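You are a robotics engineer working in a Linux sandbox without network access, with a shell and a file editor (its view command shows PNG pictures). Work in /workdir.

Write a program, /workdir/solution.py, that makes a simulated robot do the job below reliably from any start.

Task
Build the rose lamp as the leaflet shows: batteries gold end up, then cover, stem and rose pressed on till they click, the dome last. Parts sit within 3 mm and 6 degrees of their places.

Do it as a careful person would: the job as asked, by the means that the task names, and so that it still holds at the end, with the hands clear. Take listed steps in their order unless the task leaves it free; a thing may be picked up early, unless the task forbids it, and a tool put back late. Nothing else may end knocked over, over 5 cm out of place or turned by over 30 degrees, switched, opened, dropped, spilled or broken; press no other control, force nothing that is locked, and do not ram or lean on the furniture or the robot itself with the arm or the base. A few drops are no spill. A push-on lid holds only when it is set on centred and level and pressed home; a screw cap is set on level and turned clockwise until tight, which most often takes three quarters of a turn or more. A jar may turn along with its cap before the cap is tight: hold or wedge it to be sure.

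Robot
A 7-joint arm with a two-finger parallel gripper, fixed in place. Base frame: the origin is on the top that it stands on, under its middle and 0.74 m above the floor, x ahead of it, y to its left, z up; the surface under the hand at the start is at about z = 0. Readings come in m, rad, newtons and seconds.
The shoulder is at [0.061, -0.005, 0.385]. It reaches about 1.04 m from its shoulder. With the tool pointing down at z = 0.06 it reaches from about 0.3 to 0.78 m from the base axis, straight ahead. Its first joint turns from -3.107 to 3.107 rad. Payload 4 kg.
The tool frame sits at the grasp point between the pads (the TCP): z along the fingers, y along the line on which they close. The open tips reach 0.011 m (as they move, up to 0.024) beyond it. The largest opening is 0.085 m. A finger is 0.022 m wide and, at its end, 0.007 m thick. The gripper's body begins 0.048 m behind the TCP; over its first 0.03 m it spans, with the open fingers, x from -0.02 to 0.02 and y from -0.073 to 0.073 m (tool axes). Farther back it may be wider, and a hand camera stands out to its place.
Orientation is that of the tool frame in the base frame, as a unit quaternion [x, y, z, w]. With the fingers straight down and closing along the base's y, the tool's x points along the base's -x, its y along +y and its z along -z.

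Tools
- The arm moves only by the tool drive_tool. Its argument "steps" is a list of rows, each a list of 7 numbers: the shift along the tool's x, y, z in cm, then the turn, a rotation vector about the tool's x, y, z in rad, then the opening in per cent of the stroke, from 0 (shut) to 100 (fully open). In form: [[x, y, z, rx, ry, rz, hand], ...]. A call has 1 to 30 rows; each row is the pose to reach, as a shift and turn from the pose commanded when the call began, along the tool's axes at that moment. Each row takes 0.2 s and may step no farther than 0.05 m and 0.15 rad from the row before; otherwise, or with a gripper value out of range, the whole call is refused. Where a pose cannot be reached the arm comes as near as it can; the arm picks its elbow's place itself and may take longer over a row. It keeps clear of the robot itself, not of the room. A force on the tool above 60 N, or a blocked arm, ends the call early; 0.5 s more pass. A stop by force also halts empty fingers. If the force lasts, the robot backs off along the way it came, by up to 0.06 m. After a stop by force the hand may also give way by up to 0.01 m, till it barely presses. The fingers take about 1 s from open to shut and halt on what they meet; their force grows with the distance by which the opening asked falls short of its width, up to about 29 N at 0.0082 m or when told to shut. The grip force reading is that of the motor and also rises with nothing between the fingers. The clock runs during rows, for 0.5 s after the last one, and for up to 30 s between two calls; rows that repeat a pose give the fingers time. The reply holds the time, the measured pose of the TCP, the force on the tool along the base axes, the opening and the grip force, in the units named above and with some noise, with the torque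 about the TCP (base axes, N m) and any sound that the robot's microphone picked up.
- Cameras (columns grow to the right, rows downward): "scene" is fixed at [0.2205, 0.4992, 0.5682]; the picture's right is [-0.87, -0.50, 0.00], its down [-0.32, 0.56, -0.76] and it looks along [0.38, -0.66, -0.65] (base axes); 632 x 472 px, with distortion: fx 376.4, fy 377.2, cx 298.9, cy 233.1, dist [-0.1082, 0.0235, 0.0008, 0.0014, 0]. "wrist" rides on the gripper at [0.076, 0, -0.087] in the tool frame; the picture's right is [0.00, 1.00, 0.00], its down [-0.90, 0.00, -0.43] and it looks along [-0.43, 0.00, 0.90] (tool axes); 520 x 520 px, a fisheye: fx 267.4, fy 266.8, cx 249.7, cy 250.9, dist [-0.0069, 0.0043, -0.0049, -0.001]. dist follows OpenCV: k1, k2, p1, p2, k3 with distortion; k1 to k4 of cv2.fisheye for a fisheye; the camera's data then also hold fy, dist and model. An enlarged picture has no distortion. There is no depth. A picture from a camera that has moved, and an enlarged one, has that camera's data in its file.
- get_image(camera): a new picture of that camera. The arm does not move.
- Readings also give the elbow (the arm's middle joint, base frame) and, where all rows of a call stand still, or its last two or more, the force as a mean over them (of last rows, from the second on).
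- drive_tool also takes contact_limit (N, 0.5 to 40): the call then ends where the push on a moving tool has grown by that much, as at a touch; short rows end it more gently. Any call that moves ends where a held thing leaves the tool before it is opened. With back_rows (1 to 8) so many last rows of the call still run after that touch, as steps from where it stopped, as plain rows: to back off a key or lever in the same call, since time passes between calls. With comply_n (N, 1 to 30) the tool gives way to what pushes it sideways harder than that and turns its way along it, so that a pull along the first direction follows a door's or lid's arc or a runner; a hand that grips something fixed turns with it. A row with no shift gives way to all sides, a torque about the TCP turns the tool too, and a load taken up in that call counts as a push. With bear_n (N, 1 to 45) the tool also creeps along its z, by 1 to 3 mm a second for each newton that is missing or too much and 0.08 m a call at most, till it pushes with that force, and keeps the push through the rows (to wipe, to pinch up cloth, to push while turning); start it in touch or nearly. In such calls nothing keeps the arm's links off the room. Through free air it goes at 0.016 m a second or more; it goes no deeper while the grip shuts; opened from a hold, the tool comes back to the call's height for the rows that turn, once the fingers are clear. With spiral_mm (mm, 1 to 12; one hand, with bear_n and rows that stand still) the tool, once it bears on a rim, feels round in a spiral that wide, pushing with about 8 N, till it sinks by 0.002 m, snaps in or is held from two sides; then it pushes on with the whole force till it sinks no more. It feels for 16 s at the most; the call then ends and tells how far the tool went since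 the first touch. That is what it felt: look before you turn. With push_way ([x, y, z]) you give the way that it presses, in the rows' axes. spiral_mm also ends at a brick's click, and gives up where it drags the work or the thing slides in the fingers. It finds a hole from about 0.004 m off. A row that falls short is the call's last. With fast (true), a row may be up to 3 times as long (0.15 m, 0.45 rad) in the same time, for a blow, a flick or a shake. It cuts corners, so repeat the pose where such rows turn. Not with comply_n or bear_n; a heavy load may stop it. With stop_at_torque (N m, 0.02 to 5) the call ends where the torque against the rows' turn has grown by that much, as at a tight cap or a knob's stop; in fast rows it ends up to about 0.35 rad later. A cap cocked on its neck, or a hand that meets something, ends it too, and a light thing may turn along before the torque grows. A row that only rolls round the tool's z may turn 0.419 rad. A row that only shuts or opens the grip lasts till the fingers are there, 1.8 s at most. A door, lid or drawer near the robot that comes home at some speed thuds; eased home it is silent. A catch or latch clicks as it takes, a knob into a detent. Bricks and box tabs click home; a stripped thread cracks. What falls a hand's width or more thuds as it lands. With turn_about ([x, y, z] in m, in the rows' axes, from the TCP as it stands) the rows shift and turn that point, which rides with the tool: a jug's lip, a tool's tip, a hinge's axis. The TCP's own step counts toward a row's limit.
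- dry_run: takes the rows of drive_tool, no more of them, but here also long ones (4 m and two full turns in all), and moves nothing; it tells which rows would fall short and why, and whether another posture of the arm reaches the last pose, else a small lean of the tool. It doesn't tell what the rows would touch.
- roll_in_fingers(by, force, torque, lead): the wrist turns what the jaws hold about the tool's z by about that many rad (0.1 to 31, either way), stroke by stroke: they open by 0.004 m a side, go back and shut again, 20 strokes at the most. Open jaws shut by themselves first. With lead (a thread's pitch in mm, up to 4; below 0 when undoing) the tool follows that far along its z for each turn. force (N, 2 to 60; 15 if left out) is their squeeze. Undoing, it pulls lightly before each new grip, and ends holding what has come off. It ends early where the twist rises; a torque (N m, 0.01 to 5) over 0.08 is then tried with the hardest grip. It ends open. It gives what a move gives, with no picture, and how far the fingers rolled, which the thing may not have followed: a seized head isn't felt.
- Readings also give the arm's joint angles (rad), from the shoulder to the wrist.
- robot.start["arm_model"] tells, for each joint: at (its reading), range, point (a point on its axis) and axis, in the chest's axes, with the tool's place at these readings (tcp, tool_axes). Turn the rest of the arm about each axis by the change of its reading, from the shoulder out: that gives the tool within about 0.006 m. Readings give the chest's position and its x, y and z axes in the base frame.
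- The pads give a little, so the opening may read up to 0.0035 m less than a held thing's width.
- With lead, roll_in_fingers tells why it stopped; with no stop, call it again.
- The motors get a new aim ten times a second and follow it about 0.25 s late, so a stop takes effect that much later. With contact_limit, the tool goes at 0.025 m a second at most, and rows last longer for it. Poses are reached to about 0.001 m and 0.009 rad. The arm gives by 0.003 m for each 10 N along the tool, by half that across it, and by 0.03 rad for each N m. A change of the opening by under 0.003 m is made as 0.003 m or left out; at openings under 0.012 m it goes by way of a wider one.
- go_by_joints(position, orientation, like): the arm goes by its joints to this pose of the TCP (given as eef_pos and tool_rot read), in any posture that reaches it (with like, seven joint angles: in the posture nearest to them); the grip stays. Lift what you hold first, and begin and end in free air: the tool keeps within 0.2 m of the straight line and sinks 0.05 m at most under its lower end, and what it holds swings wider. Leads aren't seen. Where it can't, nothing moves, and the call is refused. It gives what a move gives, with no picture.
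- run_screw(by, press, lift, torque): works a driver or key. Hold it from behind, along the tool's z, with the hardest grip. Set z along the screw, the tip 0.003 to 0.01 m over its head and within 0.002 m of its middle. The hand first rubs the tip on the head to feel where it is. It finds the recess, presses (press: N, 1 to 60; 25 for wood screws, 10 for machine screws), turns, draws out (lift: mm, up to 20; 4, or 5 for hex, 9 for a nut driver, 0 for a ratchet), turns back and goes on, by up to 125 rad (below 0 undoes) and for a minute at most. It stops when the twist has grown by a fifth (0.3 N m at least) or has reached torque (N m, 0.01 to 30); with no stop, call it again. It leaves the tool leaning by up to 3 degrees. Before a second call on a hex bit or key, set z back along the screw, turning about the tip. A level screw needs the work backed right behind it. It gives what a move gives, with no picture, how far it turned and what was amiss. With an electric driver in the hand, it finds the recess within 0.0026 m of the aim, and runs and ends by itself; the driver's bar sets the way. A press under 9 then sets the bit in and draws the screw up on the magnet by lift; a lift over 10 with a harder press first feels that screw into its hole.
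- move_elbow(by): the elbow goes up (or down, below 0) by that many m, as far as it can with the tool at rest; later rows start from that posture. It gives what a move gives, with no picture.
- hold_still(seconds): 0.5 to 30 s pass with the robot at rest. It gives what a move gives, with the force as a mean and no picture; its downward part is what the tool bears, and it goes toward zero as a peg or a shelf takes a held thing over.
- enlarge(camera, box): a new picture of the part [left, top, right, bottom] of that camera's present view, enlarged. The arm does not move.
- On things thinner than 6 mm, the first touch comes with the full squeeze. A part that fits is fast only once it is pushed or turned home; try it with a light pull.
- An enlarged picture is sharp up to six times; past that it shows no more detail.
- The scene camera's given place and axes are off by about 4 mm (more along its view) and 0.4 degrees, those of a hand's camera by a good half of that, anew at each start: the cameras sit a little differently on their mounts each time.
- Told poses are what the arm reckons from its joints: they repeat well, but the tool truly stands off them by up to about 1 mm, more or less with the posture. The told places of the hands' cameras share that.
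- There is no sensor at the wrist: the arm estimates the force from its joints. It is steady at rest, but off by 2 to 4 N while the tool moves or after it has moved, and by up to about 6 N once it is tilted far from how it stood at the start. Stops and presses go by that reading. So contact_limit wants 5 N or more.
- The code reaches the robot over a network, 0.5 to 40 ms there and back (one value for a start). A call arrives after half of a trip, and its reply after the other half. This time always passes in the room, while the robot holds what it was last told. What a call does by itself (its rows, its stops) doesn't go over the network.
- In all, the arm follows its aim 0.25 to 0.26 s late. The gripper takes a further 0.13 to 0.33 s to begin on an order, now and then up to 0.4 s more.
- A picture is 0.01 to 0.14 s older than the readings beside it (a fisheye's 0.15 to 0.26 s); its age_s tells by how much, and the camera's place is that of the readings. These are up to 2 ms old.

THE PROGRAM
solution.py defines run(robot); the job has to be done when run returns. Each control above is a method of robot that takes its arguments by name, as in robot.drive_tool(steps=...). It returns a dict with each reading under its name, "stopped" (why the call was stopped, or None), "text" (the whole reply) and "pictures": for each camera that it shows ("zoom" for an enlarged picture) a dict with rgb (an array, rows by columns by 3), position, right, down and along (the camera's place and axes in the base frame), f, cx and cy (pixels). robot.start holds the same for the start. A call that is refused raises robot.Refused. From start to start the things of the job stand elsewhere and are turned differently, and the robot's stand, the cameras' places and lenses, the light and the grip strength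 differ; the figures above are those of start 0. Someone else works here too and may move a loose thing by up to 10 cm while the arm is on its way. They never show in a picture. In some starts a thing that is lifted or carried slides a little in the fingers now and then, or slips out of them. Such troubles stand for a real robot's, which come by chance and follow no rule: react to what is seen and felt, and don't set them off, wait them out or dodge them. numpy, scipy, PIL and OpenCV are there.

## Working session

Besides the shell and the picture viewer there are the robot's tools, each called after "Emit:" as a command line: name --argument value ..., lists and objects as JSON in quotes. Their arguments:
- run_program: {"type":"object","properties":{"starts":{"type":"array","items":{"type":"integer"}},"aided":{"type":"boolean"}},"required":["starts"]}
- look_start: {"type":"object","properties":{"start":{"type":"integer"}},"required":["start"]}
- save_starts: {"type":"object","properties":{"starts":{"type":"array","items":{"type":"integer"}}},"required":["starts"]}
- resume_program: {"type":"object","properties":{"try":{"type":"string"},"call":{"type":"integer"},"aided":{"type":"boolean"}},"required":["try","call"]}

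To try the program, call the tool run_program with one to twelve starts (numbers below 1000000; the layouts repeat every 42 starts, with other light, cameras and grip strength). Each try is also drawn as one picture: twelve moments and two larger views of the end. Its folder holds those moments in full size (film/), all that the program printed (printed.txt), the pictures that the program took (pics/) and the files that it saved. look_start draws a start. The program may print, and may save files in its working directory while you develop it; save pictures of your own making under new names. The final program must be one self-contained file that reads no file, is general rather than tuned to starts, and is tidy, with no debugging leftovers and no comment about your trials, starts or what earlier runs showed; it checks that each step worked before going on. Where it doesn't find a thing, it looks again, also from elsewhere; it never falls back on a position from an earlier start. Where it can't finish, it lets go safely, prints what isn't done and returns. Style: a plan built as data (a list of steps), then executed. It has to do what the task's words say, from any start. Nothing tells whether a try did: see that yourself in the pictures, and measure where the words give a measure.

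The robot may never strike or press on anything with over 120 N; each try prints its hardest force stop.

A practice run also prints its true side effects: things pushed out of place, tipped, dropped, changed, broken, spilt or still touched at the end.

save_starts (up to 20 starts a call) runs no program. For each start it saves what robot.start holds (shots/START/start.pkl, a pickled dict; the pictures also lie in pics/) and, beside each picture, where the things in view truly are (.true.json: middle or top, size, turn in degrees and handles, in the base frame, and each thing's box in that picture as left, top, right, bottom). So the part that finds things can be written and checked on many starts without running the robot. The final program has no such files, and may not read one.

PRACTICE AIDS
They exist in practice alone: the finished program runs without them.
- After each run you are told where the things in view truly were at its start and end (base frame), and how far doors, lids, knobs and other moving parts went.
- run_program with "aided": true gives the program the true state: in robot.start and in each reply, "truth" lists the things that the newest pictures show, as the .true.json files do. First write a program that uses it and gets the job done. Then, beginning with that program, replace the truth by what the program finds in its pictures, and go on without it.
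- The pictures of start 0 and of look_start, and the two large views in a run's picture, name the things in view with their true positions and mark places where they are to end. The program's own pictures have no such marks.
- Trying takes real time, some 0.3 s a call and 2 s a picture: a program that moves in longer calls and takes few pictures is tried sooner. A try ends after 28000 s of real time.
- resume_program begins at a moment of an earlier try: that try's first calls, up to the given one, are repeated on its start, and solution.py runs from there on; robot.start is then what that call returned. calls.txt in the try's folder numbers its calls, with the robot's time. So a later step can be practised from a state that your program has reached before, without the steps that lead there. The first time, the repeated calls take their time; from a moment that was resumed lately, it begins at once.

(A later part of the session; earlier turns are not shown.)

```bash
cd /workdir; cat src/e_kit.py src/h_plan.py
```

```text
# ---------------------------------------------------------------- the kit (shapes in mm, from each part's foot)

FELT, DECK, BOARD_TOP = 0.034, 0.040, 0.018
BOARD = np.array([0.1, 0.145, 0.0])  # half its size
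BOARD_SHAPE = Shape(*[(colour, skin((-0.1, 0.1, -0.145, 0.145, z), (-0.1, 0.1, -0.145, 0.145, BOARD_TOP), 0.025), 0)
                      for colour, z in (("plywood", 0.0), ("board", BOARD_TOP))])
WELLS = [0.0175 * level(rad(t)) for t in (90, 210, 330)]
SLOTS = [np.array([x, 0.0, 0.0]) for x in (-0.038, 0.038)]

# colours: those that it is found by; the first of them lies round the height `middle`
# bulk:    blocks (half x, half y, from z, to z) and cylinders (radius, from z, to z) that enclose it
# rests:   each way that it can rest: the tilt, the height of its foot, the turn about its own axis
#          and whether it is steady enough to be put down so
# sockets: the depth of the holes that take it, by the height of their rims
Kind = namedtuple("Kind", "count shape colours middle bulk rests sockets grips")
Rest = namedtuple("Rest", "tilt foot turn steady", defaults=[0, True])

# The pads close on a `width` and should touch between the heights `span`. Their tips stay within the
# heights `window` and, coming from the side, pass the axis by `depth` at most. `turn` (degrees about
# the axis) is the closing line's; None closes on the two ends. The fingers' angle to the axis lies in `pitches`.
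Grip = namedtuple("Grip", "width span window depth turn pitches", defaults=[0, (0, 180)])

KIT = {
    "base": Kind(
        1, Shape(barrel("brown", (62, 0), (63, 3), (63, 10), (58, 25.5)), barrel("brown", (47.5, 25.5), (47.5, 34)),
                 disc("green", 47.5, 34), barrel("hole", (26.2, 34), (26.2, 40)), disc("grey", 26.2, 40),
                 *[disc("hole", 7.4, 40.01, 1, 1000 * well[:2]) for well in WELLS],
                 *[block("hole", (1000 * x - 1.6, -5, 34.01), (1000 * x + 1.6, 5, 34.01), 1) for x, _, _ in SLOTS]),
        ("green", "brown"), 34, [(63, 0, 27), (47.5, 27, 34), (26.2, 34, 40)], [Rest(0, 0)], {}, []),
    "dome": Kind(
        1, Shape(barrel("brass", (52, 0), (52, 4)), disc("glass", 49.5, 4), barrel("gold", (5.9, 121), (4.5, 130)),
                 barrel("gold", (8, 130), (10, 132), (10, 141), (8, 143))),
        ("gold",), 134, [(52, 0, 100), (42, 100, 115), (25, 115, 121), (10, 121, 143)], [Rest(0, 0)], {},
        [Grip(20, (131, 142), (125, 200), 20)]),
    "cover": Kind(
        1, Shape(barrel("green", (29.3, 0), (29.3, 26.8), (27.7, 30.6), (24.8, 34), (14, 36.3)),
                 disc("gold", 5.4, 36.4), disc("dark", 26.8, -0.01, -1)),
        ("green", "gold", "dark"), 18, [(30, 0, 37)], [Rest(0, 0), Rest(90, 30), Rest(180, 37)], {},
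        [Grip(60, (8, 28), (10, 30), 20)]),
    "rose": Kind(
        1, Shape(barrel("green", (9, 0), (9, 11)), disc("hole", 2.7, -0.01, -1),
                 barrel("red", (9, 11), (14.5, 13.5), (19.5, 19.5), (21.8, 30), (11, 37), (3, 38))),
        ("red", "green"), 26, [(9, 0, 11), (21.5, 11, 40)],
        [Rest(0, 0), Rest(59, 7.7), Rest(83, 17.5), Rest(128, 35), Rest(180, 40)], {},
        [Grip(43, (22, 34), (17, 38), 18)]),
    "leaf": Kind(
        2, Shape(sheet("green", [(7.2, 22.8), (10.3, 26.6), (14.2, 31.8), (17.3, 37.8), (19.4, 44.3), (20.1, 50.8),
                                 (19.5, 57.8), (17.7, 64.6), (13.6, 72), (6.8, 67.1), (2.4, 61.3), (0, 57.1)]),
                 block("green", (-2, -7, 12), (2, 7, 26)), block("green", (-1.3, -4.6, 0), (1.3, 4.6, 12))),
        ("green",), 43, [(2, 7, 0, 26), (3, 20, 26, 62), (3, 17, 62, 72)],
        [Rest(90, 2), Rest(72, 4.6, 90), Rest(0, 0, steady=False)], {BOARD_TOP: 12, FELT: 12},
        [Grip(2, (52, 62), (52, 200), 20, 90), Grip(40, (44, 56), (25, 200), 1.7, 0, (0, 60)),
         Grip(14, (13, 22), (-9, 22), 1.7, 0, (70, 180))]),
    "battery": Kind(
        3, Shape(barrel("navy", (6.5, 0), (7, 0.6), (7, 33)), barrel("gold", (7, 33), (7, 48.6)),
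                 disc("shine", 6.95, 48.6), barrel("steel", (2.6, 49), (2.6, 50.4))),
        ("gold", "navy"), 41, [(7, 0, 50.5)], [Rest(0, 0), Rest(90, 7), Rest(180, 50.5)], {BOARD_TOP: 14, DECK: 34},
        [Grip(14, (37, 49), (37, 200), 5.5), Grip(14, (12, 44), (12, 48), 5.5), Grip(50.5, None, None, 5.5, None)]),
    "stem": Kind(
        1, Shape(barrel("steel", (2.3, 0), (2.9, 0.8), (2.9, 11)), barrel("green", (6, 11), (6, 31), (5.5, 33)),
                 barrel("white", (2.5, 33), (2.5, 42.6), (1.5, 43.8))),
        ("green",), 22, [(3, 0, 11), (6, 11, 33), (2.5, 33, 44)],
        [Rest(90, 6), Rest(0, 0, steady=False), Rest(180, 44, steady=False)], {BOARD_TOP: 11},
        [Grip(12, (16, 32), (17, 200), 4.5), Grip(12, (14, 32), (13.5, 200), 4.5), Grip(12, (14, 32), (13.5, 200), 2.5),
         Grip(44, None, None, 4.5, None)]),
}


class Thing:
    """A part of the kit, its pose and the height of what it rests on."""

    def __init__(self, name, pose, floor=0.0):
        self.name, self.kind, self.pose, self.floor = name, KIT[name], pose, floor
        self.seat = None  # its pose on the base, once it is fitted
        self.views = []  # the close pictures that its pose was measured in
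        self.misses = 0  # how often it was reached for in vain

    @property
    def middle(self):
        return self.pose.at([0, 0, self.kind.middle / 1000])

    @property
    def length(self):
        return self.kind.bulk[-1][-1] / 1000

    @property
    def centre(self):
        return self.pose.at([0, 0, self.length / 2])

    @property
    def radius(self):
        """That of a ball round its centre that holds it."""
        return np.hypot(self.length / 2, max(max(piece[:-2]) for piece in self.kind.bulk) / 1000)

    def blocks(self):
        for *half, low, high in self.kind.bulk:
            yield (np.array([-half[0], -half[-1], low]) / 1000, np.array([half[0], half[-1], high]) / 1000,
                   len(half) == 1)

    def solids(self):
        return [solid(self.pose, *piece) for piece in self.blocks()]

    def points(self):
        """Points on its bulk, in its own axes."""
        return np.vstack([skin((-x, x, -y, y, low[2]), (-x, x, -y, y, z), 0.012, rounded)
                          for low, (x, y, z), rounded in self.blocks()])


# ---------------------------------------------------------------- choosing grasps

Grasp = namedtuple("Grasp", "tool width cost")  # the tool's pose in the part's axes
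Stance = namedtuple("Stance", "cost tool opening")  # the tool's pose in the room, and how far the fingers may open
Move = namedtuple("Move", "cost grasp stance end")  # with the stance that comes next, and the part's pose at the end
HOP = 0.04  # the hand comes down on a stance, and leaves it, from this height


@lru_cache(maxsize=None)
def grasps_of(name):
    """All the ways to hold a kind of part."""
    grasps = []
    for grip in KIT[name].grips:
        width, depth = grip.width / 1000, grip.depth / 1000
        if grip.turn is None:
            for share, aside, side in product((1, 0.5), (0, 0.005, -0.005), (1, -1)):
                R = np.column_stack([[0, side, 0], [0, 0, side], [1, 0, 0]])
                place = [share * depth - tip_reach(width), aside, width / 2]
                grasps.append(Grasp(Pose(place, R), width, 1.8 - 0.4 * share + 20 * abs(aside)))
            continue
        span, window = np.array(grip.span) / 1000, np.array(grip.window) / 1000
        for pitch in rad([pitch for pitch in range(-170, 181, 10) if grip.pitches[0] <= abs(pitch) <= grip.pitches[1]]):
            R = aim(0, pitch)
            tip = span.mean() * UP + 0.009 * R[:, 2]
            rise, side = PAD * abs(np.sin(pitch)), np.sign(pitch)
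            tip[2] = np.clip(tip[2], window[0] + rise, max(window[0] + rise, window[1] - rise))
            if abs(np.sin(pitch)) > 0.49:
                tip[0] = side * min(side * tip[0], depth - PAD * abs(np.cos(pitch)))
            x, _, z = ((np.linspace(*span, 40)[:, None] * UP - tip) @ R).T
            touch = np.mean((np.abs(x) < PAD) & (z < 0) & (z > -0.036)) * np.ptp(span)
            if touch > min(0.006, 1.5 * depth):
                tool = Pose([0, 0, 0], rot_z(rad(grip.turn))) @ Pose(tip - tip_reach(width) * R[:, 2], R)
                grasps.append(Grasp(tool, width, 0.002 / min(touch, 0.012) + 0.3 * max(0, 4.5 - grip.depth)))
    return grasps


@lru_cache(maxsize=None)
def turns_about_z(count):
    return np.array([rot_z(2 * np.pi * k / count) for k in range(count)])


class Planner:
    """Finds the grasp and the arm's stances to move one part from a pose to another.
    It may reckon without another part, and with some slack where the fingers could brush past things."""

    def __init__(self, room, thing, without=None, slack=0.0):
        self.room, self.thing, self.slack = room, thing, slack
        self.obstacles = Solids(room.solids(thing, without))
        self.reachable, self.best = {}, {}

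    def options(self, grasp, pose):
        """The tool poses within reach that have this grasp on the part, each with a cost, cheapest first."""
        if (grasp, pose) not in self.reachable:
            if self.thing.name == "leaf":
                turns = turns_about_z(2)
            else:
                count = 24 if abs(pose.axis[2]) > 0.9 else 72
                turns = rot_z(np.arctan2(pose.R[2, 1], pose.R[2, 0])) @ turns_about_z(count)
            turned = pose.R @ turns
            _, roll, down = (turned[:, 2] @ grasp.tool.R).T
            options = []
            for k in np.flatnonzero((np.abs(roll) < 0.3) & (down < 0.02)):
                tool = Pose(pose.p, turned[k]) @ grasp.tool
                ease = self.room.chain.ease(tool)
                if ease > 0.1:
                    lean = angle_between(tool.axis, -UP)
                    cost = lean ** 2 + 2 * abs(roll[k]) + 2 * max(0, 0.3 - ease) + 0.15 * max(0, 1 - ease)
                    options.append((cost, tool))
            self.reachable[grasp, pose] = sorted(options, key=lambda option: option[0])
        return self.reachable[grasp, pose]

    def stance(self, grasp, pose):
        """The best of the options that keeps clear of all else, or None."""
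        if (grasp, pose) not in self.best:
            best = None
            for cost, tool in self.options(grasp, pose):
                if best and cost >= best.cost:
                    break
                cost += self.room.strain(self.obstacles, tool.raised(HOP))
                if cost == np.inf or self.room.clearance(self.obstacles, tool, grasp.width) < -self.slack:
                    continue
                for spare, worry in ((0.016, 0.0), (0.007, 0.3)):
                    gap = min(self.room.clearance(self.obstacles, tool.raised(height), grasp.width + spare)
                              for height in (0.003, 0.02, HOP))
                    total = cost + worry + 1.5 * max(0, 1 - gap / 0.0045)
                    if gap > 0.001 - self.slack and (best is None or total < best.cost):
                        best = Stance(total, tool, grasp.width + spare)
                    if gap > 0.004:
                        break
            self.best[grasp, pose] = best
        return self.best[grasp, pose]

    def move(self, start, end, limit=np.inf):
        """The cheapest move between two poses of the part (from None: as it is held) that costs less than the limit."""
        grasps, poses = (grasps_of(self.thing.name), [start, end]) if start else ([self.room.grasp], [end])
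        bounds = [(grasp.cost + sum(self.options(grasp, pose)[0][0] for pose in poses), grasp)
                  for grasp in grasps if all(self.options(grasp, pose) for pose in poses)]
        best = None
        for bound, grasp in sorted(bounds, key=lambda pair: pair[0]):
            if bound < limit and all(self.stance(grasp, pose) for pose in poses):
                stances = [self.stance(grasp, pose) for pose in poses]
                cost = grasp.cost + sum(stance.cost for stance in stances)
                if cost < limit:
                    limit, best = cost, Move(cost, grasp, stances[0], end)
        return best

    def resting_poses(self):
        """Poses in which the part may be put down: on the free table or, for a leaf, back in the board."""
        room, thing = self.room, self.thing
        poses = [room.board @ slot for slot in room.slots if thing.name == "leaf"]
        others = [Solids(other.solids()) for other in room.things if other is not thing]
        poses = [pose for pose in poses if all(other.gap(pose.at(thing.points())).min() > 0.003 for other in others)]
        for spot, (tilt, foot, turn, steady) in product(room.free_spots(thing), thing.kind.rests):
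            for yaw in np.arange(steady * (12 if tilt % 180 else 1)) * np.pi / 6:
                R = rot_z(yaw) @ rot_y(rad(tilt)) @ rot_z(rad(turn))
                poses.append(Pose(spot + foot / 1000 * UP - R[:, 2] * [1, 1, 0] * thing.length / 2, R))
        return poses

    def next_move(self, seat):
        """Straight to the seat or, where there is none or that is too awkward, to a handy pose on the table."""
        start = None if self.thing is self.room.held else self.thing.pose
        if start and not any(self.stance(grasp, start) for grasp in grasps_of(self.thing.name)):
            return None
        best = seat and self.move(start, seat)
        limit = best.cost - 0.7 if best else np.inf
        if limit < 1.8:
            return best
        for rest in self.resting_poses():
            first = self.move(start, rest, limit)
            if first:
                second = seat and self.move(rest, seat, limit - first.cost)
                total = first.cost + (second.cost if second else 20 + 5 * angle_between(rest.axis, UP))
                if total < limit:
                    best, limit = first, total
        return best

    def ways_out(self):
        """Level shifts that take the part out into the open without running it into anything, the best first."""
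        room, thing = self.room, self.thing
        points = thing.pose.at(thing.points())
        flat = points * [1, 1, 0] + (thing.floor + 0.003) * UP
        under = flat.mean(axis=0, keepdims=True) - 0.004 * UP
        beside = Solids([s for s in room.solids(thing)[1:] if Solids([s]).gap(under)[0] > 0])
        least, ways = self.obstacles.gap(points).min() - 0.001, []
        for heading, length in product(np.arange(16) * np.pi / 8, (0.03, 0.06, 0.09)):
            shift = length * level(heading)
            free = all(self.obstacles.gap(points + share * shift).min() > least for share in np.linspace(0, 1, 10))
            if free and room.on_table(thing.centre + shift):
                rolls = np.linalg.norm(np.cross(thing.pose.axis, level(heading)))
                far = np.linalg.norm((thing.centre + shift - room.chain.shoulder)[:2])
                tried = sum(angle_between(shift, other) < 0.6 for other in room.drags)
                cost = (0.2 * length + 0.02 * rolls + 0.1 * abs(far - 0.52) + 0.03 * tried
                        - min(beside.gap(flat + shift).min(), 0.04))
                ways.append((cost, len(ways), shift))
        return [shift for _, _, shift in sorted(ways)]

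    def drag(self):
        """The two tool poses between which the shut fingertips, resting on the part, draw it out, or None."""
        room, thing = self.room, self.thing
        points = thing.pose.at(thing.points())
        top = points[np.linalg.norm((points - thing.middle)[:, :2], axis=1) < 0.013, 2].max()
        tools = []
        for lean, turn in product((0, 0.2, -0.2, 0.4, -0.4), np.arange(8) * np.pi / 4):
            R = rot_z(room.chain.inward(thing.middle)) @ rot_y(lean) @ aim(turn)
            tools.append(Pose(thing.middle * [1, 1, 0] + (top + PAD * abs(lean)) * UP - tip_reach(0) * R[:, 2], R))
        for shift, tool in product(self.ways_out(), tools):
            way = [tool.moved(share * shift + height * UP) for share in (0, 0.5, 1) for height in (0, HOP)]
            if all(room.chain.ease(pose) > 0.1 and room.clearance(self.obstacles, pose, 0.0) > 0 for pose in way):
                return tool, tool.moved(shift)
        return None
```

```bash
cd /workdir; cat src/b_arm.py; cat dev/hooks.py dev/slide.py dev/ed.py dev/ok.py build.sh
```

```text
# ---------------------------------------------------------------- the arm

STROKE = 0.085
PAD = 0.011  # half the width of a finger
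CAMERA = Pose([0.076, 0, -0.087], rot_y(-np.arcsin(0.43)) @ rot_z(np.pi / 2))


def tip_reach(opening):
    """How far the fingertips reach beyond the TCP; they swing forward as they shut."""
    return np.sqrt(0.0575 ** 2 - (opening / 2 - 0.0057) ** 2) - 0.0333


def hand_blocks(opening):
    """What the camera sees of the fingers and the palm, as blocks in the tool's axes."""
    y, z = opening / 2, tip_reach(opening)
    links = ((PAD, 0.007, 0.0, 0.038), (0.009, 0.014, 0.006, 0.04), (0.015, 0.031, 0.036, 0.06))
    blocks = [((-x, side * y, z - far), (x, side * (y + thick), z - near))
              for side in (-1, 1) for x, thick, near, far in links]
    return blocks + [((-0.02, -0.073, -0.095), (0.02, 0.073, -0.048))]


@lru_cache(maxsize=None)
def hand_points(opening):
    """Points on the hand, its camera and the wrist, and the room that each of them needs (drawn in mm)."""
    y, z = 500 * opening, 1000 * tip_reach(opening)
    wide = 63 + 0.25 * y
    finger = [(skin((-11, 11, y, y + 7, z), (-11, 11, y, y + 7, z - 38), 5), 0),
              (skin((-7.5, 7.5, y + 7, y + 13, z - 6.5), (-13.5, 13.5, y + 7, y + 32, z - 45), 6), 0),
              (skin((-14, 14, y, y + 32, z - 45), (-20, 20, 0, wide, -70), 9), 1),
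              (skin((-20, 20, 0, wide, -70), (-20, 20, 0, wide - 8, -88), 10), 1)]
    parts = finger + [(points * [1, -1, 1], room) for points, room in finger] + [
        (skin((-12, 12, -20, 20, -48), (-38, 38, -40, 40, -100), 9, True), 1),
        (skin((-38, 38, -38, 38, -100), (-38, 38, -38, 38, -200), 14, True), 3),
        (skin((-42, 42, -42, 42, -200), (-50, 50, -50, 50, -360), 22, True), 8),
        (skin((-55, -30, -18, 18, -84), (-55, -30, -18, 18, -121), 10), 1),
        (skin((72, 90, -15, 15, -83), (58, 98, -15, 15, -100), 9), 2),
        (skin((50, 98, -15, 15, -105), (33, 85, -15, 15, -125), 12), 2),
        (skin((33, 79, -46, 46, -132), (33, 79, -46, 46, -173), 14), 3)]
    return (np.vstack([points for points, _ in parts]) / 1000,
            np.concatenate([np.full(len(points), room / 1000) for points, room in parts]))


class Chain:
    """Closed-form kinematics of the arm with its elbow straight up."""

    def __init__(self, start):
        model = start["arm_model"]
        points = np.array(model["point"])
        self.shoulder = np.array(start["chest position"]) + [points[0][0], points[0][1], 0.0]
        self.upper = np.linalg.norm(points[3] - points[1])
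        self.fore = np.linalg.norm(points[5] - points[3])
        self.hand = np.linalg.norm(np.array(model["tcp"]) - points[5])
        self.low, self.high = np.array(model["range"]).T

    def pose(self, q):
        R = rot_z(q[0]) @ rot_y(q[1])
        p = self.shoulder + self.upper * R[:, 2]
        R = R @ rot_z(-q[2]) @ rot_y(q[3])
        p = p + self.fore * R[:, 2]
        R = R @ rot_z(-q[4]) @ rot_y(q[5]) @ rot_z(np.pi - q[6])
        return Pose(p + self.hand * R[:, 2], R)

    def joints(self, pose):
        """Joint angles for a tool pose, or None beyond the reach."""
        w = pose.p - self.hand * pose.axis - self.shoulder
        far = np.linalg.norm(w)
        bend = (far ** 2 - self.upper ** 2 - self.fore ** 2) / (2 * self.upper * self.fore)
        if abs(bend) >= 1:
            return None
        q1, q4 = np.arctan2(w[1], w[0]), np.arccos(bend)
        q2 = np.arccos(w[2] / far) - np.arctan2(self.fore * np.sin(q4), self.upper + self.fore * bend)
        M = (rot_z(q1) @ rot_y(q2 + q4)).T @ pose.R
        return np.array([q1, q2, 0.0, q4, -np.arctan2(M[1, 2], M[0, 2]), np.arccos(np.clip(M[2, 2], -1, 1)),
                         wrap(np.pi - np.arctan2(M[2, 1], -M[2, 0]))])

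    def stretch(self, pose):
        """The share of the arm's length that a pose takes."""
        return np.linalg.norm(pose.p - self.hand * pose.axis - self.shoulder) / (self.upper + self.fore)

    def ease(self, pose):
        """How far (rad) a pose is from the ends of the joints and from singular postures."""
        q = self.joints(pose)
        if q is None:
            return -1.0
        wrist = pose.p - self.hand * pose.axis - self.shoulder
        return min(np.min(q - self.low), np.min(self.high - q), q[3] - 0.25, q[5] - 0.15, 2.2 - abs(q[4]),
                   1.9 - abs(q[0]), 5 * (np.hypot(*wrist[:2]) - 0.2))

    def elbow(self, q):
        return self.shoulder + self.upper * (rot_z(q[0]) @ rot_y(q[1]))[:, 2]

    def forearm(self, pose):
        """Points from the elbow to the wrist."""
        return np.linspace(self.elbow(self.joints(pose)), pose.p - self.hand * pose.axis, 9)

    def stray(self, q):
        """How far the elbow is from its highest place."""
        upright = self.joints(self.pose(q))
        return 0.0 if upright is None else np.linalg.norm(self.elbow(q) - self.elbow(upright))

    def nearest(self, q, pose):
        """The joint angles in which the arm, moving them as little as it can, gets from q to a pose nearby."""
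        def towards(other):
            return np.concatenate([other.p - now.p, turn_of(other.R @ now.R.T)])

        now = self.pose(q)
        slope = np.column_stack([towards(self.pose(q + 1e-5 * e)) / 1e-5 for e in np.eye(7)])
        return q + np.linalg.pinv(slope, 0.01) @ towards(pose)

    def inward(self, point):
        """The heading from a point to the arm's base."""
        return float(np.arctan2(self.shoulder[1] - point[1], self.shoulder[0] - point[0]))

    def arc(self, a, b, qa=None):
        """Poses from a to b along which the joints turn evenly and the height changes evenly."""
        qa, qb = self.joints(a) if qa is None else qa, self.joints(b)
        if qa is None or qb is None:
            return None
        n = 1 + int(np.abs(qb - qa).max() / 0.25)
        while True:
            shares = np.linspace(0, 1, n + 1)
            path = [self.pose(qa + s * (qb - qa)) for s in shares]
            path = [pose.raised(a.p[2] + s * (b.p[2] - a.p[2]) - pose.p[2]) for s, pose in zip(shares, path)]
            longest = max(max(np.linalg.norm(u.p - v.p) / 0.035, np.linalg.norm(turn_of(u.R.T @ v.R)) / 0.13)
                          for u, v in zip(path, path[1:]))
            if longest <= 1:
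                return path[1:]
            n = int(n * longest) + 1


class Arm:
    """Moves the tool through poses and keeps the newest readings."""

    def __init__(self, robot):
        self.robot = robot
        self.chain = Chain(robot.start)
        self.now = robot.start
        self.asked = STROKE
        self.clicked = False
        self.knocks = 0

    @property
    def pose(self):
        return Pose(self.now["eef_pos"], Rotation.from_quat(self.now["tool_rot"]).as_matrix())

    @property
    def q(self):
        return np.array(self.now["joint angles"])

    @property
    def opening(self):
        return self.now["opening"]

    def take(self, reply):
        """Keeps the readings of a move. Tells why it was stopped, if it was."""
        self.now = reply
        self.clicked |= any(sound in str(reply.get("heard")) for sound in ("snap", "click"))
        if "left the tool" in (reply["stopped"] or ""):
            raise Trouble("the part slipped out of the fingers")
        return reply["stopped"]

    def drive(self, poses, **options):
        """One call through the poses."""
        back = self.pose.inv()
        hand = float(np.clip(100 * self.asked / STROKE, 0, 100))
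        steps = [[*map(float, 100 * step.p), *map(float, turn_of(step.R)), hand] for step in (back @ p for p in poses)]
        return self.take(self.robot.drive_tool(steps=steps, **options))

    def follow(self, path):
        """Drives through the poses, in as few calls as the rows' limits allow.
        Where the arm meets something, it goes back a little."""
        while path:
            here = self.pose
            path = line(here, path[0], 0.048, 0.145) + path[1:]
            n = 1
            while n < min(30, len(path)) and np.linalg.norm(turn_of(here.R.T @ path[n].R)) < 2.9:
                n += 1
            if self.drive(path[:n]):
                why, way = self.now["stopped"], [here] + path[:n]
                reached = np.argmin([np.linalg.norm(pose.at(CAMERA.p) - self.pose.at(CAMERA.p)) for pose in way])
                self.knocks += 1
                self.drive(line(self.pose, way[max(reached - 2, 0)]))
                raise Blocked("the arm was " + why)
            path = path[n:]

    def sweep(self, path, leeway):
        """Follows a path that turns the tool in free air only. The elbow strays as the tool turns, and is
        brought back up before it has strayed farther than the leeway."""
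        q, done = self.q, 0
        for k, (pose, after) in enumerate(zip(path, path[1:]), 1):
            q = self.chain.nearest(self.chain.nearest(q, pose), after)
            if self.chain.stray(q) > leeway and not np.allclose(pose.R, after.R, atol=1e-3):
                self.follow(path[done:k])
                self.raise_elbow()
                q, done = self.q, k
        self.follow(path[done:])

    def go(self, pose, stride=0.03):
        self.follow(line(self.pose, pose, stride) + [pose])

    def settle(self, pose):
        """Goes to a pose nearby as exactly as the arm can."""
        self.go(pose, 0.01)
        for _ in range(3):
            if np.linalg.norm(self.pose.p - pose.p) > 0.0003:
                self.follow([pose] * 2)

    def bear(self, force, path=None, **options):
        """Pushes straight down with this force, for a while or along a path."""
        way = [float(x) for x in -self.pose.R[2]]
        return self.drive(path or [self.pose] * 10, bear_n=force, push_way=way, **options)

    def feel(self, pose, limit, stride):
        """Creeps toward a pose till the push on the tool has grown by the limit. Tells whether it did."""
        path = line(self.pose, pose, stride) + [pose]
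        return any(self.drive(path[k:k + 30], contact_limit=limit) for k in range(0, len(path), 30))

    def raise_elbow(self):
        """Brings the elbow back up. The tool swings by a few millimetres meanwhile."""
        if self.chain.stray(self.q) > 0.08:
            self.take(self.robot.move_elbow(by=0.3))
        upright = self.chain.joints(self.pose)
        if self.chain.stray(self.q) > 0.012 and abs(upright[6] - self.q[6]) < np.pi:
            with suppress(self.robot.Refused):
                self.take(self.robot.go_by_joints(position=self.now["eef_pos"], orientation=self.now["tool_rot"],
                                                  like=[float(x) for x in upright]))

    def grip(self, opening):
        self.asked = min(opening, STROKE)
        self.drive([self.pose] * 2)
        return self.opening

# ---- development hooks
import time, traceback, pickle, os
np.set_printoptions(precision=1,suppress=True,linewidth=170)
NAMES={'base':'lamp base','dome':'lamp dome','cover':'battery cover','rose':'lamp rose','leaf':'leaf pick','battery':'battery','stem':'light stem'}
LOG=open('log.txt','w'); G={'truth':[],'n':0,'t0':time.time(),'pics':0}
def log(*a): print('[%d p%d %.0f/%.0fs]'%(G['n'],G['pics'],G.get('t',0),time.time()-G['t0']),*a,file=LOG,flush=True)
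def err(th):
    c=[t for t in G['truth'] if t['name']==NAMES[th.name]]
    if not c: return ''
    t=min(c,key=lambda t:np.linalg.norm(th.centre-t['centre']))
    return 'err%s tilt %.0f/%s yaw %.0f/%s'%(1000*(th.centre-t['centre']),np.degrees(angle_between(th.pose.axis,UP)),t['tilt'],np.degrees(th.pose.yaw if abs(th.pose.axis[2])>.7 else np.arctan2(*th.pose.axis[1::-1])),t['yaw'])
class Spy:
    def __init__(s,r): s.r=r; s.start=r.start; s.Refused=r.Refused; G['truth']=r.start.get('truth',[])
    def __getattr__(s,n):
        f=getattr(s.r,n)
        def g(**k):
            r=f(**k); G['n']+=1; G['t']=r.get('t',G.get('t'))
            if r.get('pictures'): G['pics']+=1
            if r.get('pictures') and 'truth' in r: G['truth']=r['truth']
            if 'elbow' in r and 'arm' in G:
                ch=G['arm'].chain; q=np.array(r['joint angles']); G['stray']=max(G.get('stray',0),ch.stray(q)*(G['n']>12)); R=G['room']
                if R.leaflet: G['gap']=min(G.get('gap',1),Solids(R.fixtures()[-1:]).gap(np.linspace(ch.elbow(q),ch.pose(q).p-ch.hand*ch.pose(q).axis,9)).min())
            o={a:b for a,b in k.items() if a not in('steps','push_way')}
            if n=='drive_tool' and (o or r['stopped'] or r.get('heard')):
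                if 'contact_limit' not in o or r['stopped'] or r.get('heard'):
                    log('     ',n,o,'p',1000*np.array(r['eef_pos']),'F',r['contact_force'],'op %.1f'%(1000*r['opening']),(r['stopped'] or '').split(':',1)[-1].split(';')[0].replace('the force on the tool changed by as much as was asked','touch'),r.get('heard') or '')
            return r
        return g
def hook(cls,name,after=None,before=None):
    f=getattr(cls,name)
    def g(self,*a,**k):
        b=before(self,*a,**k) if before else None
        r=f(self,*a,**k)
        if after: after(self,r,b,*a,**k)
        return r
    setattr(cls,name,g)
_fit=fit_outline
def fit_outline(shape,pose,views,*a,**k):
    p,s=_fit(shape,pose,views,*a,**k); G['share']=s; G['fit']=(pose,p); G.setdefault('fits',[]).append((G['pics'],[n for n in KIT if KIT[n].shape is shape],pose.p,pose.R,p.p,p.R,s,len(views),views[0].mount.copy())); return p,s
def st(s,room): return 'c%.1f lean %.0f roll %.0f ease %.2f op %.0f'%(s.cost,np.degrees(angle_between(s.tool.axis,-UP)),np.degrees(s.tool.R[2,1]),room.chain.ease(s.tool),1000*s.opening)
def moved(): a,b=G['fit']; return 'share %.2f moved %s rot %s'%(G['share'],1000*(b.p-a.p),np.degrees(turn_of(b.R@a.R.T)))
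hook(Scout,'measure',lambda s,r,b,th: log('  measure',th.name,r,'floor',th.floor,'share %.2f'%G.get('share',0),err(th),1000*s.eye.mount if th.name=='base' else ''))
hook(Scout,'find_missing',lambda s,r,b,v: log('  found',len(v),[t.name+str(np.round(1000*t.centre).astype(int)) for t in s.room.things if t not in b],'missing',[n for n in KIT if s.room.missing(n)]),lambda s,v:list(s.room.things))
hook(Scout,'place_board',lambda s,r,b,v: log('  board',len(v),moved()))
hook(Scout,'find_fixtures',lambda s,r,b: log('fixtures',1000*s.room.board.p,np.degrees(s.room.board.yaw),1000*(s.room.board.inv()@s.room.leaflet).p))
hook(Builder,'pick',lambda s,r,b,th,m: log('  picked: last look',moved(),'op %.1f'%(1000*s.arm.opening),'g',s.arm.now['grip_force']),lambda s,th,m: log('  pick',th.name,'w%.0f'%(1000*m.grasp.width),st(m.stance,s.room),'to',1000*m.end.p))
hook(Builder,'check_hold',lambda s,r,b: log('   hold share %.2f'%G['fits'][b[1]][6],'best %.2f'%max(f[6] for f in G['fits'][b[1]:]),'moved',1000*(s.room.grasp.tool.inv().p-b[0].p),'rot',np.degrees(turn_of(s.room.grasp.tool.inv().R@b[0].R.T)),err(s.room.held)),lambda s:(s.room.grasp.tool.inv(),len(G['fits'])))
hook(Builder,'line_up',lambda s,r,b,step,tool: (G.update(tool=r),log('   base',moved(),err(s.room.base))))
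hook(Builder,'insert',lambda s,r,b,step,x: log('  inserted',s.arm.clicked,'left',1000*(s.arm.pose.p-G['tool'].p),'F',s.arm.now['contact_force']),lambda s,step,x: log('  insert',st(x,s.room)))
hook(Builder,'drag',lambda s,r,b,th,a,e: log('  dragged',1000*(s.arm.pose.p-e.p)),lambda s,th,a,e: log('  drag',th.name,1000*a.p,1000*(e.p-a.p)))
hook(Builder,'put_down',None,lambda s,m: log('  put down',st(m.stance,s.room),1000*m.end.p,m.end.axis))
hook(Builder,'inspect',lambda s,r,b,step,th,c=2: log('  seated %.1f %.1f %.1f'%(1000*r[0],1000*r[1],np.degrees(r[2])),'shares %.2f %.2f'%(G['fits'][-2][6],G['fits'][-1][6]),err(th)))

hook(Builder,'perform',None,lambda s,step: log('STEP',step.title))
def true_of(th):
    c=[t for t in G['truth'] if t['name']==NAMES[th.name]]
    return min(c,key=lambda t:np.linalg.norm(th.centre-t['centre'])) if c else None
def side(s,r,b):
    th=s.room.held; t=true_of(th); T=s.arm.pose
    if t:
        d=1000*(np.array(t['centre'])-(T@s.first_hold).at([0,0,th.length/2]))@T.R; a=np.degrees(angle_between((T@s.first_hold).axis,UP))-t['tilt']
        if np.linalg.norm(d)>2.2 or abs(a)>2.5: log('   DRIFT',th.name,d,'%.0f'%a)
    if SIDE and th.misses<3:
        v=View(s.arm.robot.start['pictures']['scene']); k=G['pics']; c=v.pixels(th.pose.p); h=50
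        c=np.clip(c,h,v.size-1-h); s.arm.robot.enlarge(camera='scene',box=[int(x) for x in (*(c-h),*(c+h))])
        G.setdefault('side',[]).append(dict(k=k,name=th.name,tool=(T.p,T.R),hold=(s.first_hold.p,s.first_hold.R),truth=t,mount=s.eye.mount.copy(),op=s.arm.opening,w=s.room.grasp.width,things=[(x.name,x.pose.p,x.pose.R) for x in s.room.things if x is not th]))
SIDE=False
hook(Builder,'check_hold',side)
hook(Arm,'__init__',lambda s,r,b,robot: G.update(arm=s))
hook(Room,'__init__',lambda s,r,b,c: G.update(room=s))
import sys, builtins
def print(*a,**k):
    if 'file' not in k and sys.exc_info()[1]: log('TROUBLE',sys.exc_info()[1])
    if 'file' in k or not (str(a[0]).startswith('Done') or a[0] in G.setdefault('said',[])): builtins.print(*a,**k)
    if 'file' not in k: G.setdefault('said',[]).append(a[0])
_run=run
def run(robot):
    try: _run(Spy(robot))
    finally:
        log('end stray %.3f'%G.get('stray',0),'shelf %.3f'%G.get('gap',0)); pickle.dump(G.get('side'),open('side.pkl','wb')); pickle.dump(G.get('fits'),open('fits.pkl','wb'))
hook(Builder,'sound',lambda s,r,b,tool,a,d: (G.update(tool=r),log('   sounded %.1f'%(1000*(r.p-tool.p)[2]))))

# ---- test: grip parts too high without telling the program, which is like a slide in the fingers
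SL={'leaf':(7,15.5),'cover':(4,13),'battery':(3,8),'rose':(3,9),'stem':(3,9),'dome':(3,9)}
_pick=Builder.pick
def pick(s,th,move):
    if 'rng' not in G: G['rng']=np.random.default_rng(int(1e7*abs(s.room.board.p[0]))%100000)
    grip=s.arm.grip; x=G['rng'].uniform(*SL[th.name])/1000
    if th.pose.p[2]+0.004<th.floor or th.pose.axis[2]>0.9:
        if G['rng'].random()<(0.9 if th.name=='leaf' else 0.6):
            def g(o):
                if o==0.0: s.arm.settle(s.arm.pose.raised(x)); log('SLID',th.name,'%.1f'%(1000*x))
                return grip(o)
            s.arm.grip=g
    try: return _pick(s,th,move)
    finally: s.arm.__dict__.pop('grip',None)
Builder.pick=pick
def ed(name,*pairs):
    import glob
    p=glob.glob(f'/workdir/src/{name}_*.py')[0] if len(name)==1 else name; s=open(p).read()
    for a,b in zip(pairs[::2],pairs[1::2]):
        if isinstance(a,tuple):
            i=s.index(a[0]); j=s.index(a[1],i) if a[1] else len(s); s=s[:i]+b+s[j:]
        else:
            assert s.count(a)==1,(s.count(a),a); s=s.replace(a,b)
    open(p,'w').write(s)
# strict check from the log: three snaps, true tilts of the seated parts
import re,glob,sys
for f in sorted(glob.glob(f'/workdir/runs/{sys.argv[1]}*/log.txt')):
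    L=open(f).read(); out=[]
    for part in L.split(' STEP ')[1:]:
        m=re.findall(r'seated (\S+) (\S+) (\S+) shares[^\n]*tilt \d+/(\d+)',part)
        out.append((m[-1][3] if m else '?')+'*'*len(re.findall('snap',part)))
    tr=[x[:44] for x in re.findall(r'TROUBLE (.*)',L)]
    print(f.split('/')[-2],' '.join(out),'| %d put, %d drag, %d spiral'%(L.count('put down'),L.count('dragged'),L.count('spiral')),L.strip().split('\n')[-1].split(']')[0][1:],'|',len(tr),'troubles')
#!/bin/bash
cd /workdir; cat src/*.py "$@" > solution.py; python3 -m py_compile solution.py
```

```bash
cd /workdir; ls runs | tail -12; for s in 168 175; do f=$(ls -d runs/036*$s*); echo $f; awk '/STEP set the dome/{p=1} p' $f/log.txt | cut -c1-190 | head -40; done; cat src/d_shape.py
```

```text
035_start153
035_start154
035_start155
035_start156
036_start147
036_start148
036_start168
036_start171
036_start173
036_start175
036_start185
036_start99
runs/036_start168
[662 p138 1107/1347s] STEP set the dome over it all
[671 p141 1118/1364s]   board 3 share 0.78 moved [-0.6  1.3 -0. ] rot [-0.  0. -0.]
[679 p143 1132/1382s]   measure dome True floor 0.0 share 0.30 err[ 0.5  1.1 -0.5] tilt 0/0 yaw -0/63.0 
[679 p143 1132/1383s]   pick dome w20 c0.1 lean 10 roll -0 ease 0.67 op 36 to [443.8  -1.6  27. ]
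[692 p144 1152/1393s] SLID dome 6.3
[694 p144 1156/1395s]   picked: last look share 0.37 moved [-0.1 -0.2  0. ] rot [ 0.  0. -0.] op 19.6 g 37.2
[694 p144 1156/1395s]   insert c0.1 lean 10 roll -0 ease 0.68 op 36
[697 p145 1160/1404s]    hold share 0.40 best 0.58 moved [1.1 0.3 0.5] rot [-0.2  0.4  0. ] err[ 0.4 -0.5  5.5] tilt 0/1 yaw 23/86.0
[697 p145 1160/1404s]    DRIFT dome [ 1.1 -0.6  5.9] -1
[699 p146 1162/1407s]    base share 0.53 moved [-0.1  0.2  0. ] rot [ 0.   0.  -0.1] err[0.7 0.6 0. ] tilt 0/0 yaw 150/150.0
[702 p147 1166/1416s]    hold share 0.38 best 0.53 moved [-0.1 -0.1  0.4] rot [ 0.1  0.  -0. ] err[0.2 0.1 5.5] tilt 0/1 yaw 23/86.0
[702 p147 1166/1416s]    DRIFT dome [1.2 0.2 6.2] -1
[704 p148 1168/1419s]    base share 0.50 moved [-0.5 -0.1  0. ] rot [0.  0.  0.2] err[0.2 0.5 0. ] tilt 0/0 yaw 150/150.0
[712 p149 1184/1435s]    hold share 0.34 best 0.46 moved [-1.2 -0.4 -0.7] rot [ 0.2 -0.5 -0. ] err[-0.5 -0.1  6.5] tilt 1/0 yaw 23/86.0
[712 p149 1184/1435s]    DRIFT dome [ 1.8 -0.   6.2] 1
[714 p150 1186/1439s]    base share 0.46 moved [0.2 0.  0. ] rot [ 0.  -0.   0.1] err[0.4 0.6 0. ] tilt 0/0 yaw 150/150.0
[719 p150 1193/1445s]       drive_tool {'contact_limit': 9} p [446.6  -1.7 184.9] F [-2.0, -1.5, 0.2] op 19.6  touch 
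[720 p150 1210/1462s]       drive_tool {'bear_n': 5, 'spiral_mm': 4} p [446.1  -0.7 185.3] F [0.3, -2.2, 2.7] op 19.2  
[721 p150 1212/1465s]       drive_tool {'bear_n': 5} p [446.2  -0.7 185.3] F [-1.2, -3.1, 3.6] op 19.2  
[721 p150 1212/1465s] TROUBLE the dome does not go in
[735 p153 1243/1521s]   measure base False floor 0.0 share 0.24 err[1.4 0.4 0. ] tilt 0/0 yaw 150/150.0 [ 0.6  0.5 -3.4 -1.5 -3.3 -1.5]
[748 p157 1270/1550s]   found 4 [] missing ['base']
[761 p161 1298/1600s]   measure base False floor 0.0 share 0.26 err[1.  0.9 0. ] tilt 0/0 yaw 150/150.0 [ 0.6  0.5 -3.4 -1.5 -3.3 -1.5]
[761 p161 1298/1600s]   found 1 [] missing ['base']
[789 p169 1347/1642s]   found 12 [] missing ['base']
[802 p173 1378/1680s]   measure base False floor 0.0 share 0.26 err[1.6 0.7 0. ] tilt 0/0 yaw 150/150.0 [ 0.6  0.5 -3.4 -1.5 -3.3 -1.5]
[802 p173 1378/1680s]   found 1 [] missing ['base']
[861 p192 1455/1756s]   found 16 [] missing ['base']
[861 p192 1455/1756s] TROUBLE the base is not to be found
[874 p196 1472/1772s]   found 4 [] missing ['base']
[886 p200 1500/1802s]   measure base False floor 0.0 share 0.30 err[1.3 0.8 0. ] tilt 0/0 yaw 150/150.0 [ 0.6  0.5 -3.4 -1.5 -3.3 -1.5]
[886 p200 1500/1802s]   found 1 [] missing ['base']
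[910 p208 1541/1832s]   found 12 [] missing ['base']
[939 p215 1607/1893s]   measure base False floor 0.0 share 0.18 err[0.7 0.7 0. ] tilt 0/0 yaw 0/150.0 [ 0.6  0.5 -3.4 -1.5 -3.3 -1.5]
[939 p215 1607/1893s]   found 1 [] missing ['base']
[996 p234 1677/1961s]   found 16 [] missing ['base']
[996 p234 1677/1961s] TROUBLE the base is not to be found
[1009 p238 1694/1979s]   found 4 [] missing ['base']
[1032 p245 1750/2038s]   measure base False floor 0.0 share 0.19 err[0.6 1.  0. ] tilt 0/0 yaw -0/150.0 [ 0.6  0.5 -3.4 -1.5 -3.3 -1.5]
[1032 p245 1750/2038s]   found 1 [] missing ['base']
runs/036_start175
[593 p131 1028/1263s] STEP set the dome over it all
[599 p133 1037/1275s]   board 2 share 0.78 moved [ 0.2  0.1 -0. ] rot [0.  0.  0.2]
[609 p135 1055/1301s]   measure dome True floor 0.0 share 0.45 err[ 0.3  0.4 -0.5] tilt 0/0 yaw 0/90.0 
[615 p137 1066/1321s]   measure dome True floor 0.0 share 0.48 err[ 0.5  0.4 -0.5] tilt 0/0 yaw 0/90.0 
[615 p137 1066/1322s]   pick dome w20 c0.1 lean 10 roll -0 ease 0.62 op 36 to [215.8 285.5  27. ]
[626 p138 1081/1330s] SLID dome 5.2
[628 p138 1085/1332s]   picked: last look share 0.48 moved [-0.1 -0.1 -0. ] rot [ 0.  0. -0.] op 19.6 g 41.4
[628 p138 1085/1332s]   insert c0.1 lean 10 roll -0 ease 0.48 op 36
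[631 p139 1089/1340s]    hold share 0.58 best 0.58 moved [-0.2  0.2  3.4] rot [ 0.  -0.3  0. ] err[ 0.1 -0.3  0.3] tilt 0/0 yaw 29/119.0
[631 p139 1089/1340s]    DRIFT dome [0.7 0.1 4.3] 0
[633 p140 1091/1343s]    base share 0.51 moved [0.8 1.4 0. ] rot [0.  0.  0.1] err[-0.4  0.8  0. ] tilt 0/0 yaw 172/172.0
[636 p141 1094/1351s]    hold share 0.58 best 0.58 moved [0.6 0.1 0.4] rot [ 0.   0.1 -0. ] err[-0.  -0.   0.7] tilt 0/0 yaw 29/119.0
[636 p141 1094/1351s]    DRIFT dome [0.6 0.2 4.8] 0
[638 p142 1097/1354s]    base share 0.50 moved [ 0.  -0.1  0. ] rot [ 0.  -0.   0.1] err[-0.3  0.7  0. ] tilt 0/0 yaw 172/172.0
[646 p143 1113/1369s]    hold share 0.35 best 0.42 moved [-0.9  0.1 -4.1] rot [-0.2 -0.1  0. ] err[-0.1 -0.1  5.2] tilt 0/0 yaw 30/119.0
[646 p143 1113/1369s]    DRIFT dome [0.6 0.1 5. ] 0
[648 p144 1115/1373s]    base share 0.33 moved [-0.  -0.6  0. ] rot [ 0.   0.  -0.1] err[-0.3  0.2  0. ] tilt 0/0 yaw 172/172.0
[650 p144 1119/1376s]       drive_tool {'contact_limit': 9} p [217.7 288.4 183.2] F [-2.2, 1.5, -0.4] op 19.6  touch 
[651 p144 1136/1395s]       drive_tool {'bear_n': 5, 'spiral_mm': 4} p [218.  288.6 183.6] F [-2.4, 0.8, 1.9] op 19.6  
[652 p144 1138/1399s]       drive_tool {'bear_n': 5} p [218.1 288.7 183.5] F [-4.0, -0.1, 4.6] op 19.6  
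[652 p144 1138/1399s] TROUBLE the dome does not go in
[666 p147 1168/1455s]   measure base False floor 0.0 share 0.26 err[-0.5 -0.1  0. ] tilt 0/0 yaw 172/172.0 [ 0.1  0.6 -0.6  6.6 -7.  -3.8]
[680 p151 1189/1479s]   found 4 [] missing ['base']
[681 p152 1189/1480s]   found 1 [] missing ['base']
[725 p165 1278/1602s]   measure base False floor 0.0 share 0.25 err[-0.1  0.  -0. ] tilt 0/0 yaw 0/172.0 [ 0.1  0.6 -0.6  6.6 -7.  -3.8]
[725 p165 1278/1602s]   found 11 [] missing ['base']
[726 p166 1278/1603s]   found 1 [] missing ['base']
[788 p184 1351/1680s]   found 16 [] missing ['base']
[788 p184 1351/1680s] TROUBLE the base is not to be found
[801 p188 1369/1697s]   found 4 [] missing ['base']
[802 p189 1369/1699s]   found 1 [] missing ['base']
[849 p202 1462/1790s]   measure base False floor 0.0 share 0.23 err[-0.  -0.1 -0. ] tilt 0/0 yaw -0/172.0 [ 0.1  0.6 -0.6  6.6 -7.  -3.8]
[849 p202 1462/1790s]   found 11 [] missing ['base']
[850 p203 1462/1791s]   found 1 [] missing ['base']
[910 p221 1532/1853s]   found 16 [] missing ['base']
[910 p221 1532/1853s] TROUBLE the base is not to be found
[923 p225 1550/1869s]   found 4 [] missing ['base']
[924 p226 1550/1870s]   found 1 [] missing ['base']
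[971 p239 1643/1955s]   measure base False floor 0.0 share 0.25 err[ 0.1  0.1 -0. ] tilt 0/0 yaw -0/172.0 [ 0.1  0.6 -0.6  6.6 -7.  -3.8]
[971 p239 1643/1955s]   found 11 [] missing ['base']


# ---------------------------------------------------------------- shapes and their outlines

def ring(radius, z, at=(0.0, 0.0)):
    t = np.linspace(0, 2 * np.pi, 48, endpoint=False)
    return np.column_stack([at[0] + radius * np.cos(t), at[1] + radius * np.sin(t), np.full(len(t), z)])


def barrel(colour, *profile):
    """A convex solid of revolution from its (radius, height) corners, in mm."""
    return colour, np.vstack([ring(r, z) for r, z in profile]) / 1000, 0


def disc(colour, radius, z, facing=1, at=(0.0, 0.0)):
    """A round mark that is seen from above (facing 1) or from below (-1), in mm."""
    return colour, ring(radius, z, at) / 1000, facing


def block(colour, low, high, facing=0):
    return colour, np.array(list(product(*zip(low, high)))) / 1000, facing


def sheet(colour, outline):
    """A flat figure in the y-z plane, from one half of its outline, in mm."""
    yz = np.vstack([outline, np.array(outline)[::-1] * [-1, 1]])
    return colour, np.column_stack([np.zeros(len(yz)), yz]) / 1000, None


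class Shape:
    """A thing drawn as coloured patches (colour, points, facing), stacked along its z axis.
    A patch is the hull of its points; one with facing None is a flat polygon."""

    def __init__(self, *patches):
        self.colours = np.array([patch[0] for patch in patches] + [""])
        self.vague = np.array([patch[0] not in COLOURS for patch in patches] + [False])
        self.facing = [patch[2] for patch in patches]
        self.points = np.vstack([patch[1] for patch in patches])
        self.first = np.cumsum([0] + [len(patch[1]) for patch in patches])
        self.height = np.array([patch[1][:, 2].mean() for patch in patches])

    def draw(self, pixels, eye_height, size):
        """From its points' pixels: a picture of patch numbers (-1 outside) and each patch's border."""
        pixels = np.clip(pixels, -3000, 3000)
        labels = np.full(size[::-1], -1, np.int16)
        borders = []
        for k in np.argsort(-np.abs(self.height - eye_height), kind="stable"):
            if self.facing[k] and self.facing[k] * (eye_height - self.height[k]) <= 0:
                continue
            index = np.arange(self.first[k], self.first[k + 1])
            if self.facing[k] is not None:
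                index = index[cv2.convexHull(pixels[index].astype(np.float32), returnPoints=False)[:, 0]]
            cv2.fillPoly(labels, [np.round(pixels[index] * 16).astype(np.int32)], int(k), shift=4)
            borders.append((k, index))
        return labels, borders

    def stamp(self, view, pose, floor=0.0):
        """The part of a picture round the thing, as slices, and the patch numbers there."""
        points = pose.at(self.points)
        points[:, 2] = np.maximum(points[:, 2], floor)
        pixels, eye = view.pixels(points), view.pose.p
        margin = 2 + 0.005 * view.f[0] / np.linalg.norm(pose.p - eye)
        low = np.clip(pixels.min(axis=0) - margin, 0, view.size - 1).astype(int)
        high = np.clip(pixels.max(axis=0) + margin + 1, low + 1, view.size).astype(int)
        labels, _ = self.draw(pixels - low, (eye - pose.p) @ pose.axis, tuple(high - low))
        return (slice(low[1], high[1]), slice(low[0], high[0])), labels

    def outline(self, view, pose, blockers=(), spacing=5.0):
        """Points on the visible borders between colours: their places on the thing, their outward
        normals in the picture and the colours inside and outside."""
        pixels, eye = np.clip(view.pixels(pose.at(self.points)), -3000, 3000), view.pose.p
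        labels, borders = self.draw(pixels, (eye - pose.p) @ pose.axis, tuple(view.size))
        rank = np.full(len(self.colours), -1)
        rank[[k for k, _ in borders]] = np.arange(len(borders))
        rows = []
        for k, i in borders:
            j = np.roll(i, -1)
            edge = pixels[j] - pixels[i]
            length = np.linalg.norm(edge, axis=1)
            ends = np.cumsum(length)
            marks = np.arange(spacing / 2, ends[-1], spacing)
            side = np.searchsorted(ends, marks)
            rest = ((ends[side] - marks) / length[side])[:, None]
            sense = np.sign(np.sum(pixels[i, 0] * pixels[j, 1] - pixels[j, 0] * pixels[i, 1]))
            rows.append(np.column_stack([self.points[i[side]] * rest + self.points[j[side]] * (1 - rest),
                                         sense * unit(edge[side][:, ::-1] * [1, -1]), np.full(len(side), k)]))
        rows = np.vstack(rows)
        at = view.pixels(pose.at(rows[:, :3]))
        keep = view.shows(at, 6)
        if view.hand or blockers:
            keep &= ~Solids([*view.hand, *blockers]).hide(eye, pose.at(rows[:, :3]))
        local, normal, patch, at = rows[keep, :3], rows[keep, 3:5], rows[keep, 5].astype(int), at[keep]
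        inner, outer = (labels[tuple(np.round(at + s * normal).astype(int).T[::-1])] for s in (-2, 2))
        keep = (inner == patch) & (self.colours[outer] != self.colours[patch]) & (rank[outer] < rank[patch])
        return local[keep], normal[keep], self.colours[patch[keep]], self.colours[outer[keep]]


def find_edges(view, at, normal, inside, outside, reach):
    """Searches along each normal for the border. Gives its offset in pixels and its strength."""
    width = 2 if reach <= 4 else 4
    steps = np.arange(-reach - width - 1, reach + width + 2, dtype=np.float32)
    tangent = normal[:, ::-1] * [1, -1]
    lines = at[:, None] + steps[None, :, None] * normal[:, None]

    def jump(profile):
        total = np.cumsum(profile, axis=1)
        n = len(steps) - 2 * width
        before = total[:, width - 1:width - 1 + n] - total[:, :n] + profile[:, :n]
        return (total[:, 2 * width:] - total[:, width:width + n] - before) / width

    rgb = sum(sample(view.rgb, lines + s * tangent[:, None]).astype(np.float32) for s in (-1.5, 0, 1.5)) / 3
    contrast = np.linalg.norm(jump(rgb), axis=2)
    fits = np.zeros(lines.shape[:2], np.float32)
    for names, sign in ((inside, -1), (outside, 1)):
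        for name in set(names) & set(COLOURS):
            fits[names == name] += sign * sample(view.colour(name), lines[names == name])
    offsets = steps[width:-width]
    score = (np.clip(jump(fits), -0.1, 1) + 0.15) * np.sqrt(contrast) * np.exp(-0.4 * (offsets / (reach + 1)) ** 2)
    rows = np.arange(len(at))
    best = 1 + np.argmax(score[:, 1:-1], axis=1)
    for _ in range(2):
        near = np.clip(best[:, None] + [-1, 0, 1], 1, len(offsets) - 2)
        best = near[rows, np.argmax(contrast[rows[:, None], near], axis=1)]
    left, peak, right = (contrast[rows, best + s] for s in (-1, 0, 1))
    shift = np.clip(0.5 * (left - right) / np.minimum(left - 2 * peak + right, -1e-3), -1, 1)
    strength = soft(peak - 14, 8) * (peak >= np.maximum(left, right)) * soft(score[rows, best] - 1.2, 1.0)
    return offsets[best] + shift, strength


def fit_outline(shape, pose, views, leeway, frame=None, reach=0.006, blockers=(), mount=None):
    """Moves a shape till its outline lies on the edges in the pictures.

    leeway tells how far the given pose may be off: shifts along and turns about the axes of the
    frame. With mount, the wrist camera's correction is fitted too, in place.
    Gives the pose and the share of the outline that lies on an edge."""
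    frame = frame or Pose(pose.p)
    scale = np.array([*leeway, *([0.003] * 3 + [0.005] * 3 if mount is not None else [])], float)
    x = np.zeros(len(scale))
    if mount is not None:
        x[6:] = mount / scale[6:]

    def place(x):
        step = x * scale
        if mount is not None:
            mount[:] = step[6:]
        return frame @ Pose(step[:3], spin(step[3:6])) @ frame.inv() @ pose

    def misses(x):
        now = place(x)
        return np.concatenate([np.sum((view.pixels(now.at(local)) - goal) * normal, axis=1)
                               for view, local, normal, goal in edges])

    for span in [reach / 2 ** k for k in range(6) if reach / 2 ** k > 0.0006] + [0.0005]:
        now, edges, strength, scatter = place(x), [], [], []
        for view in views:
            local, normal, inside, outside = shape.outline(view, now, blockers)
            if len(local):
                per_metre = view.f[0] / np.linalg.norm(now.at(local.mean(axis=0)) - view.pose.p)
                pixels = int(np.clip(round(span * per_metre), 3, 60))
                at = view.pixels(now.at(local))
                offset, found = find_edges(view, at, normal, inside, outside, pixels)
                edges.append((view, local, normal, at + normal * offset[:, None]))
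                strength += list(found)
                scatter += [max(0.7, pixels / 5)] * len(found)
        if len(strength) < 12:
            return now, 0.0
        strength, scatter = np.array(strength), np.array(scatter)
        for widen in (3.0, 1.5, 1.0, 1.0):
            miss = misses(x) / scatter
            slope = np.column_stack([(misses(x + 1e-3 * e) / scatter - miss) / 1e-3 for e in np.eye(len(x))])
            weight = 0.25 * strength / (1 + (miss / widen) ** 2) ** 1.5
            x = x - np.linalg.solve(slope.T @ (slope * weight[:, None]) + np.eye(len(x)), slope.T @ (weight * miss) + x)
    return place(x), float(np.mean((strength > 0.3) & (np.abs(misses(x)) < 1.5)))
```

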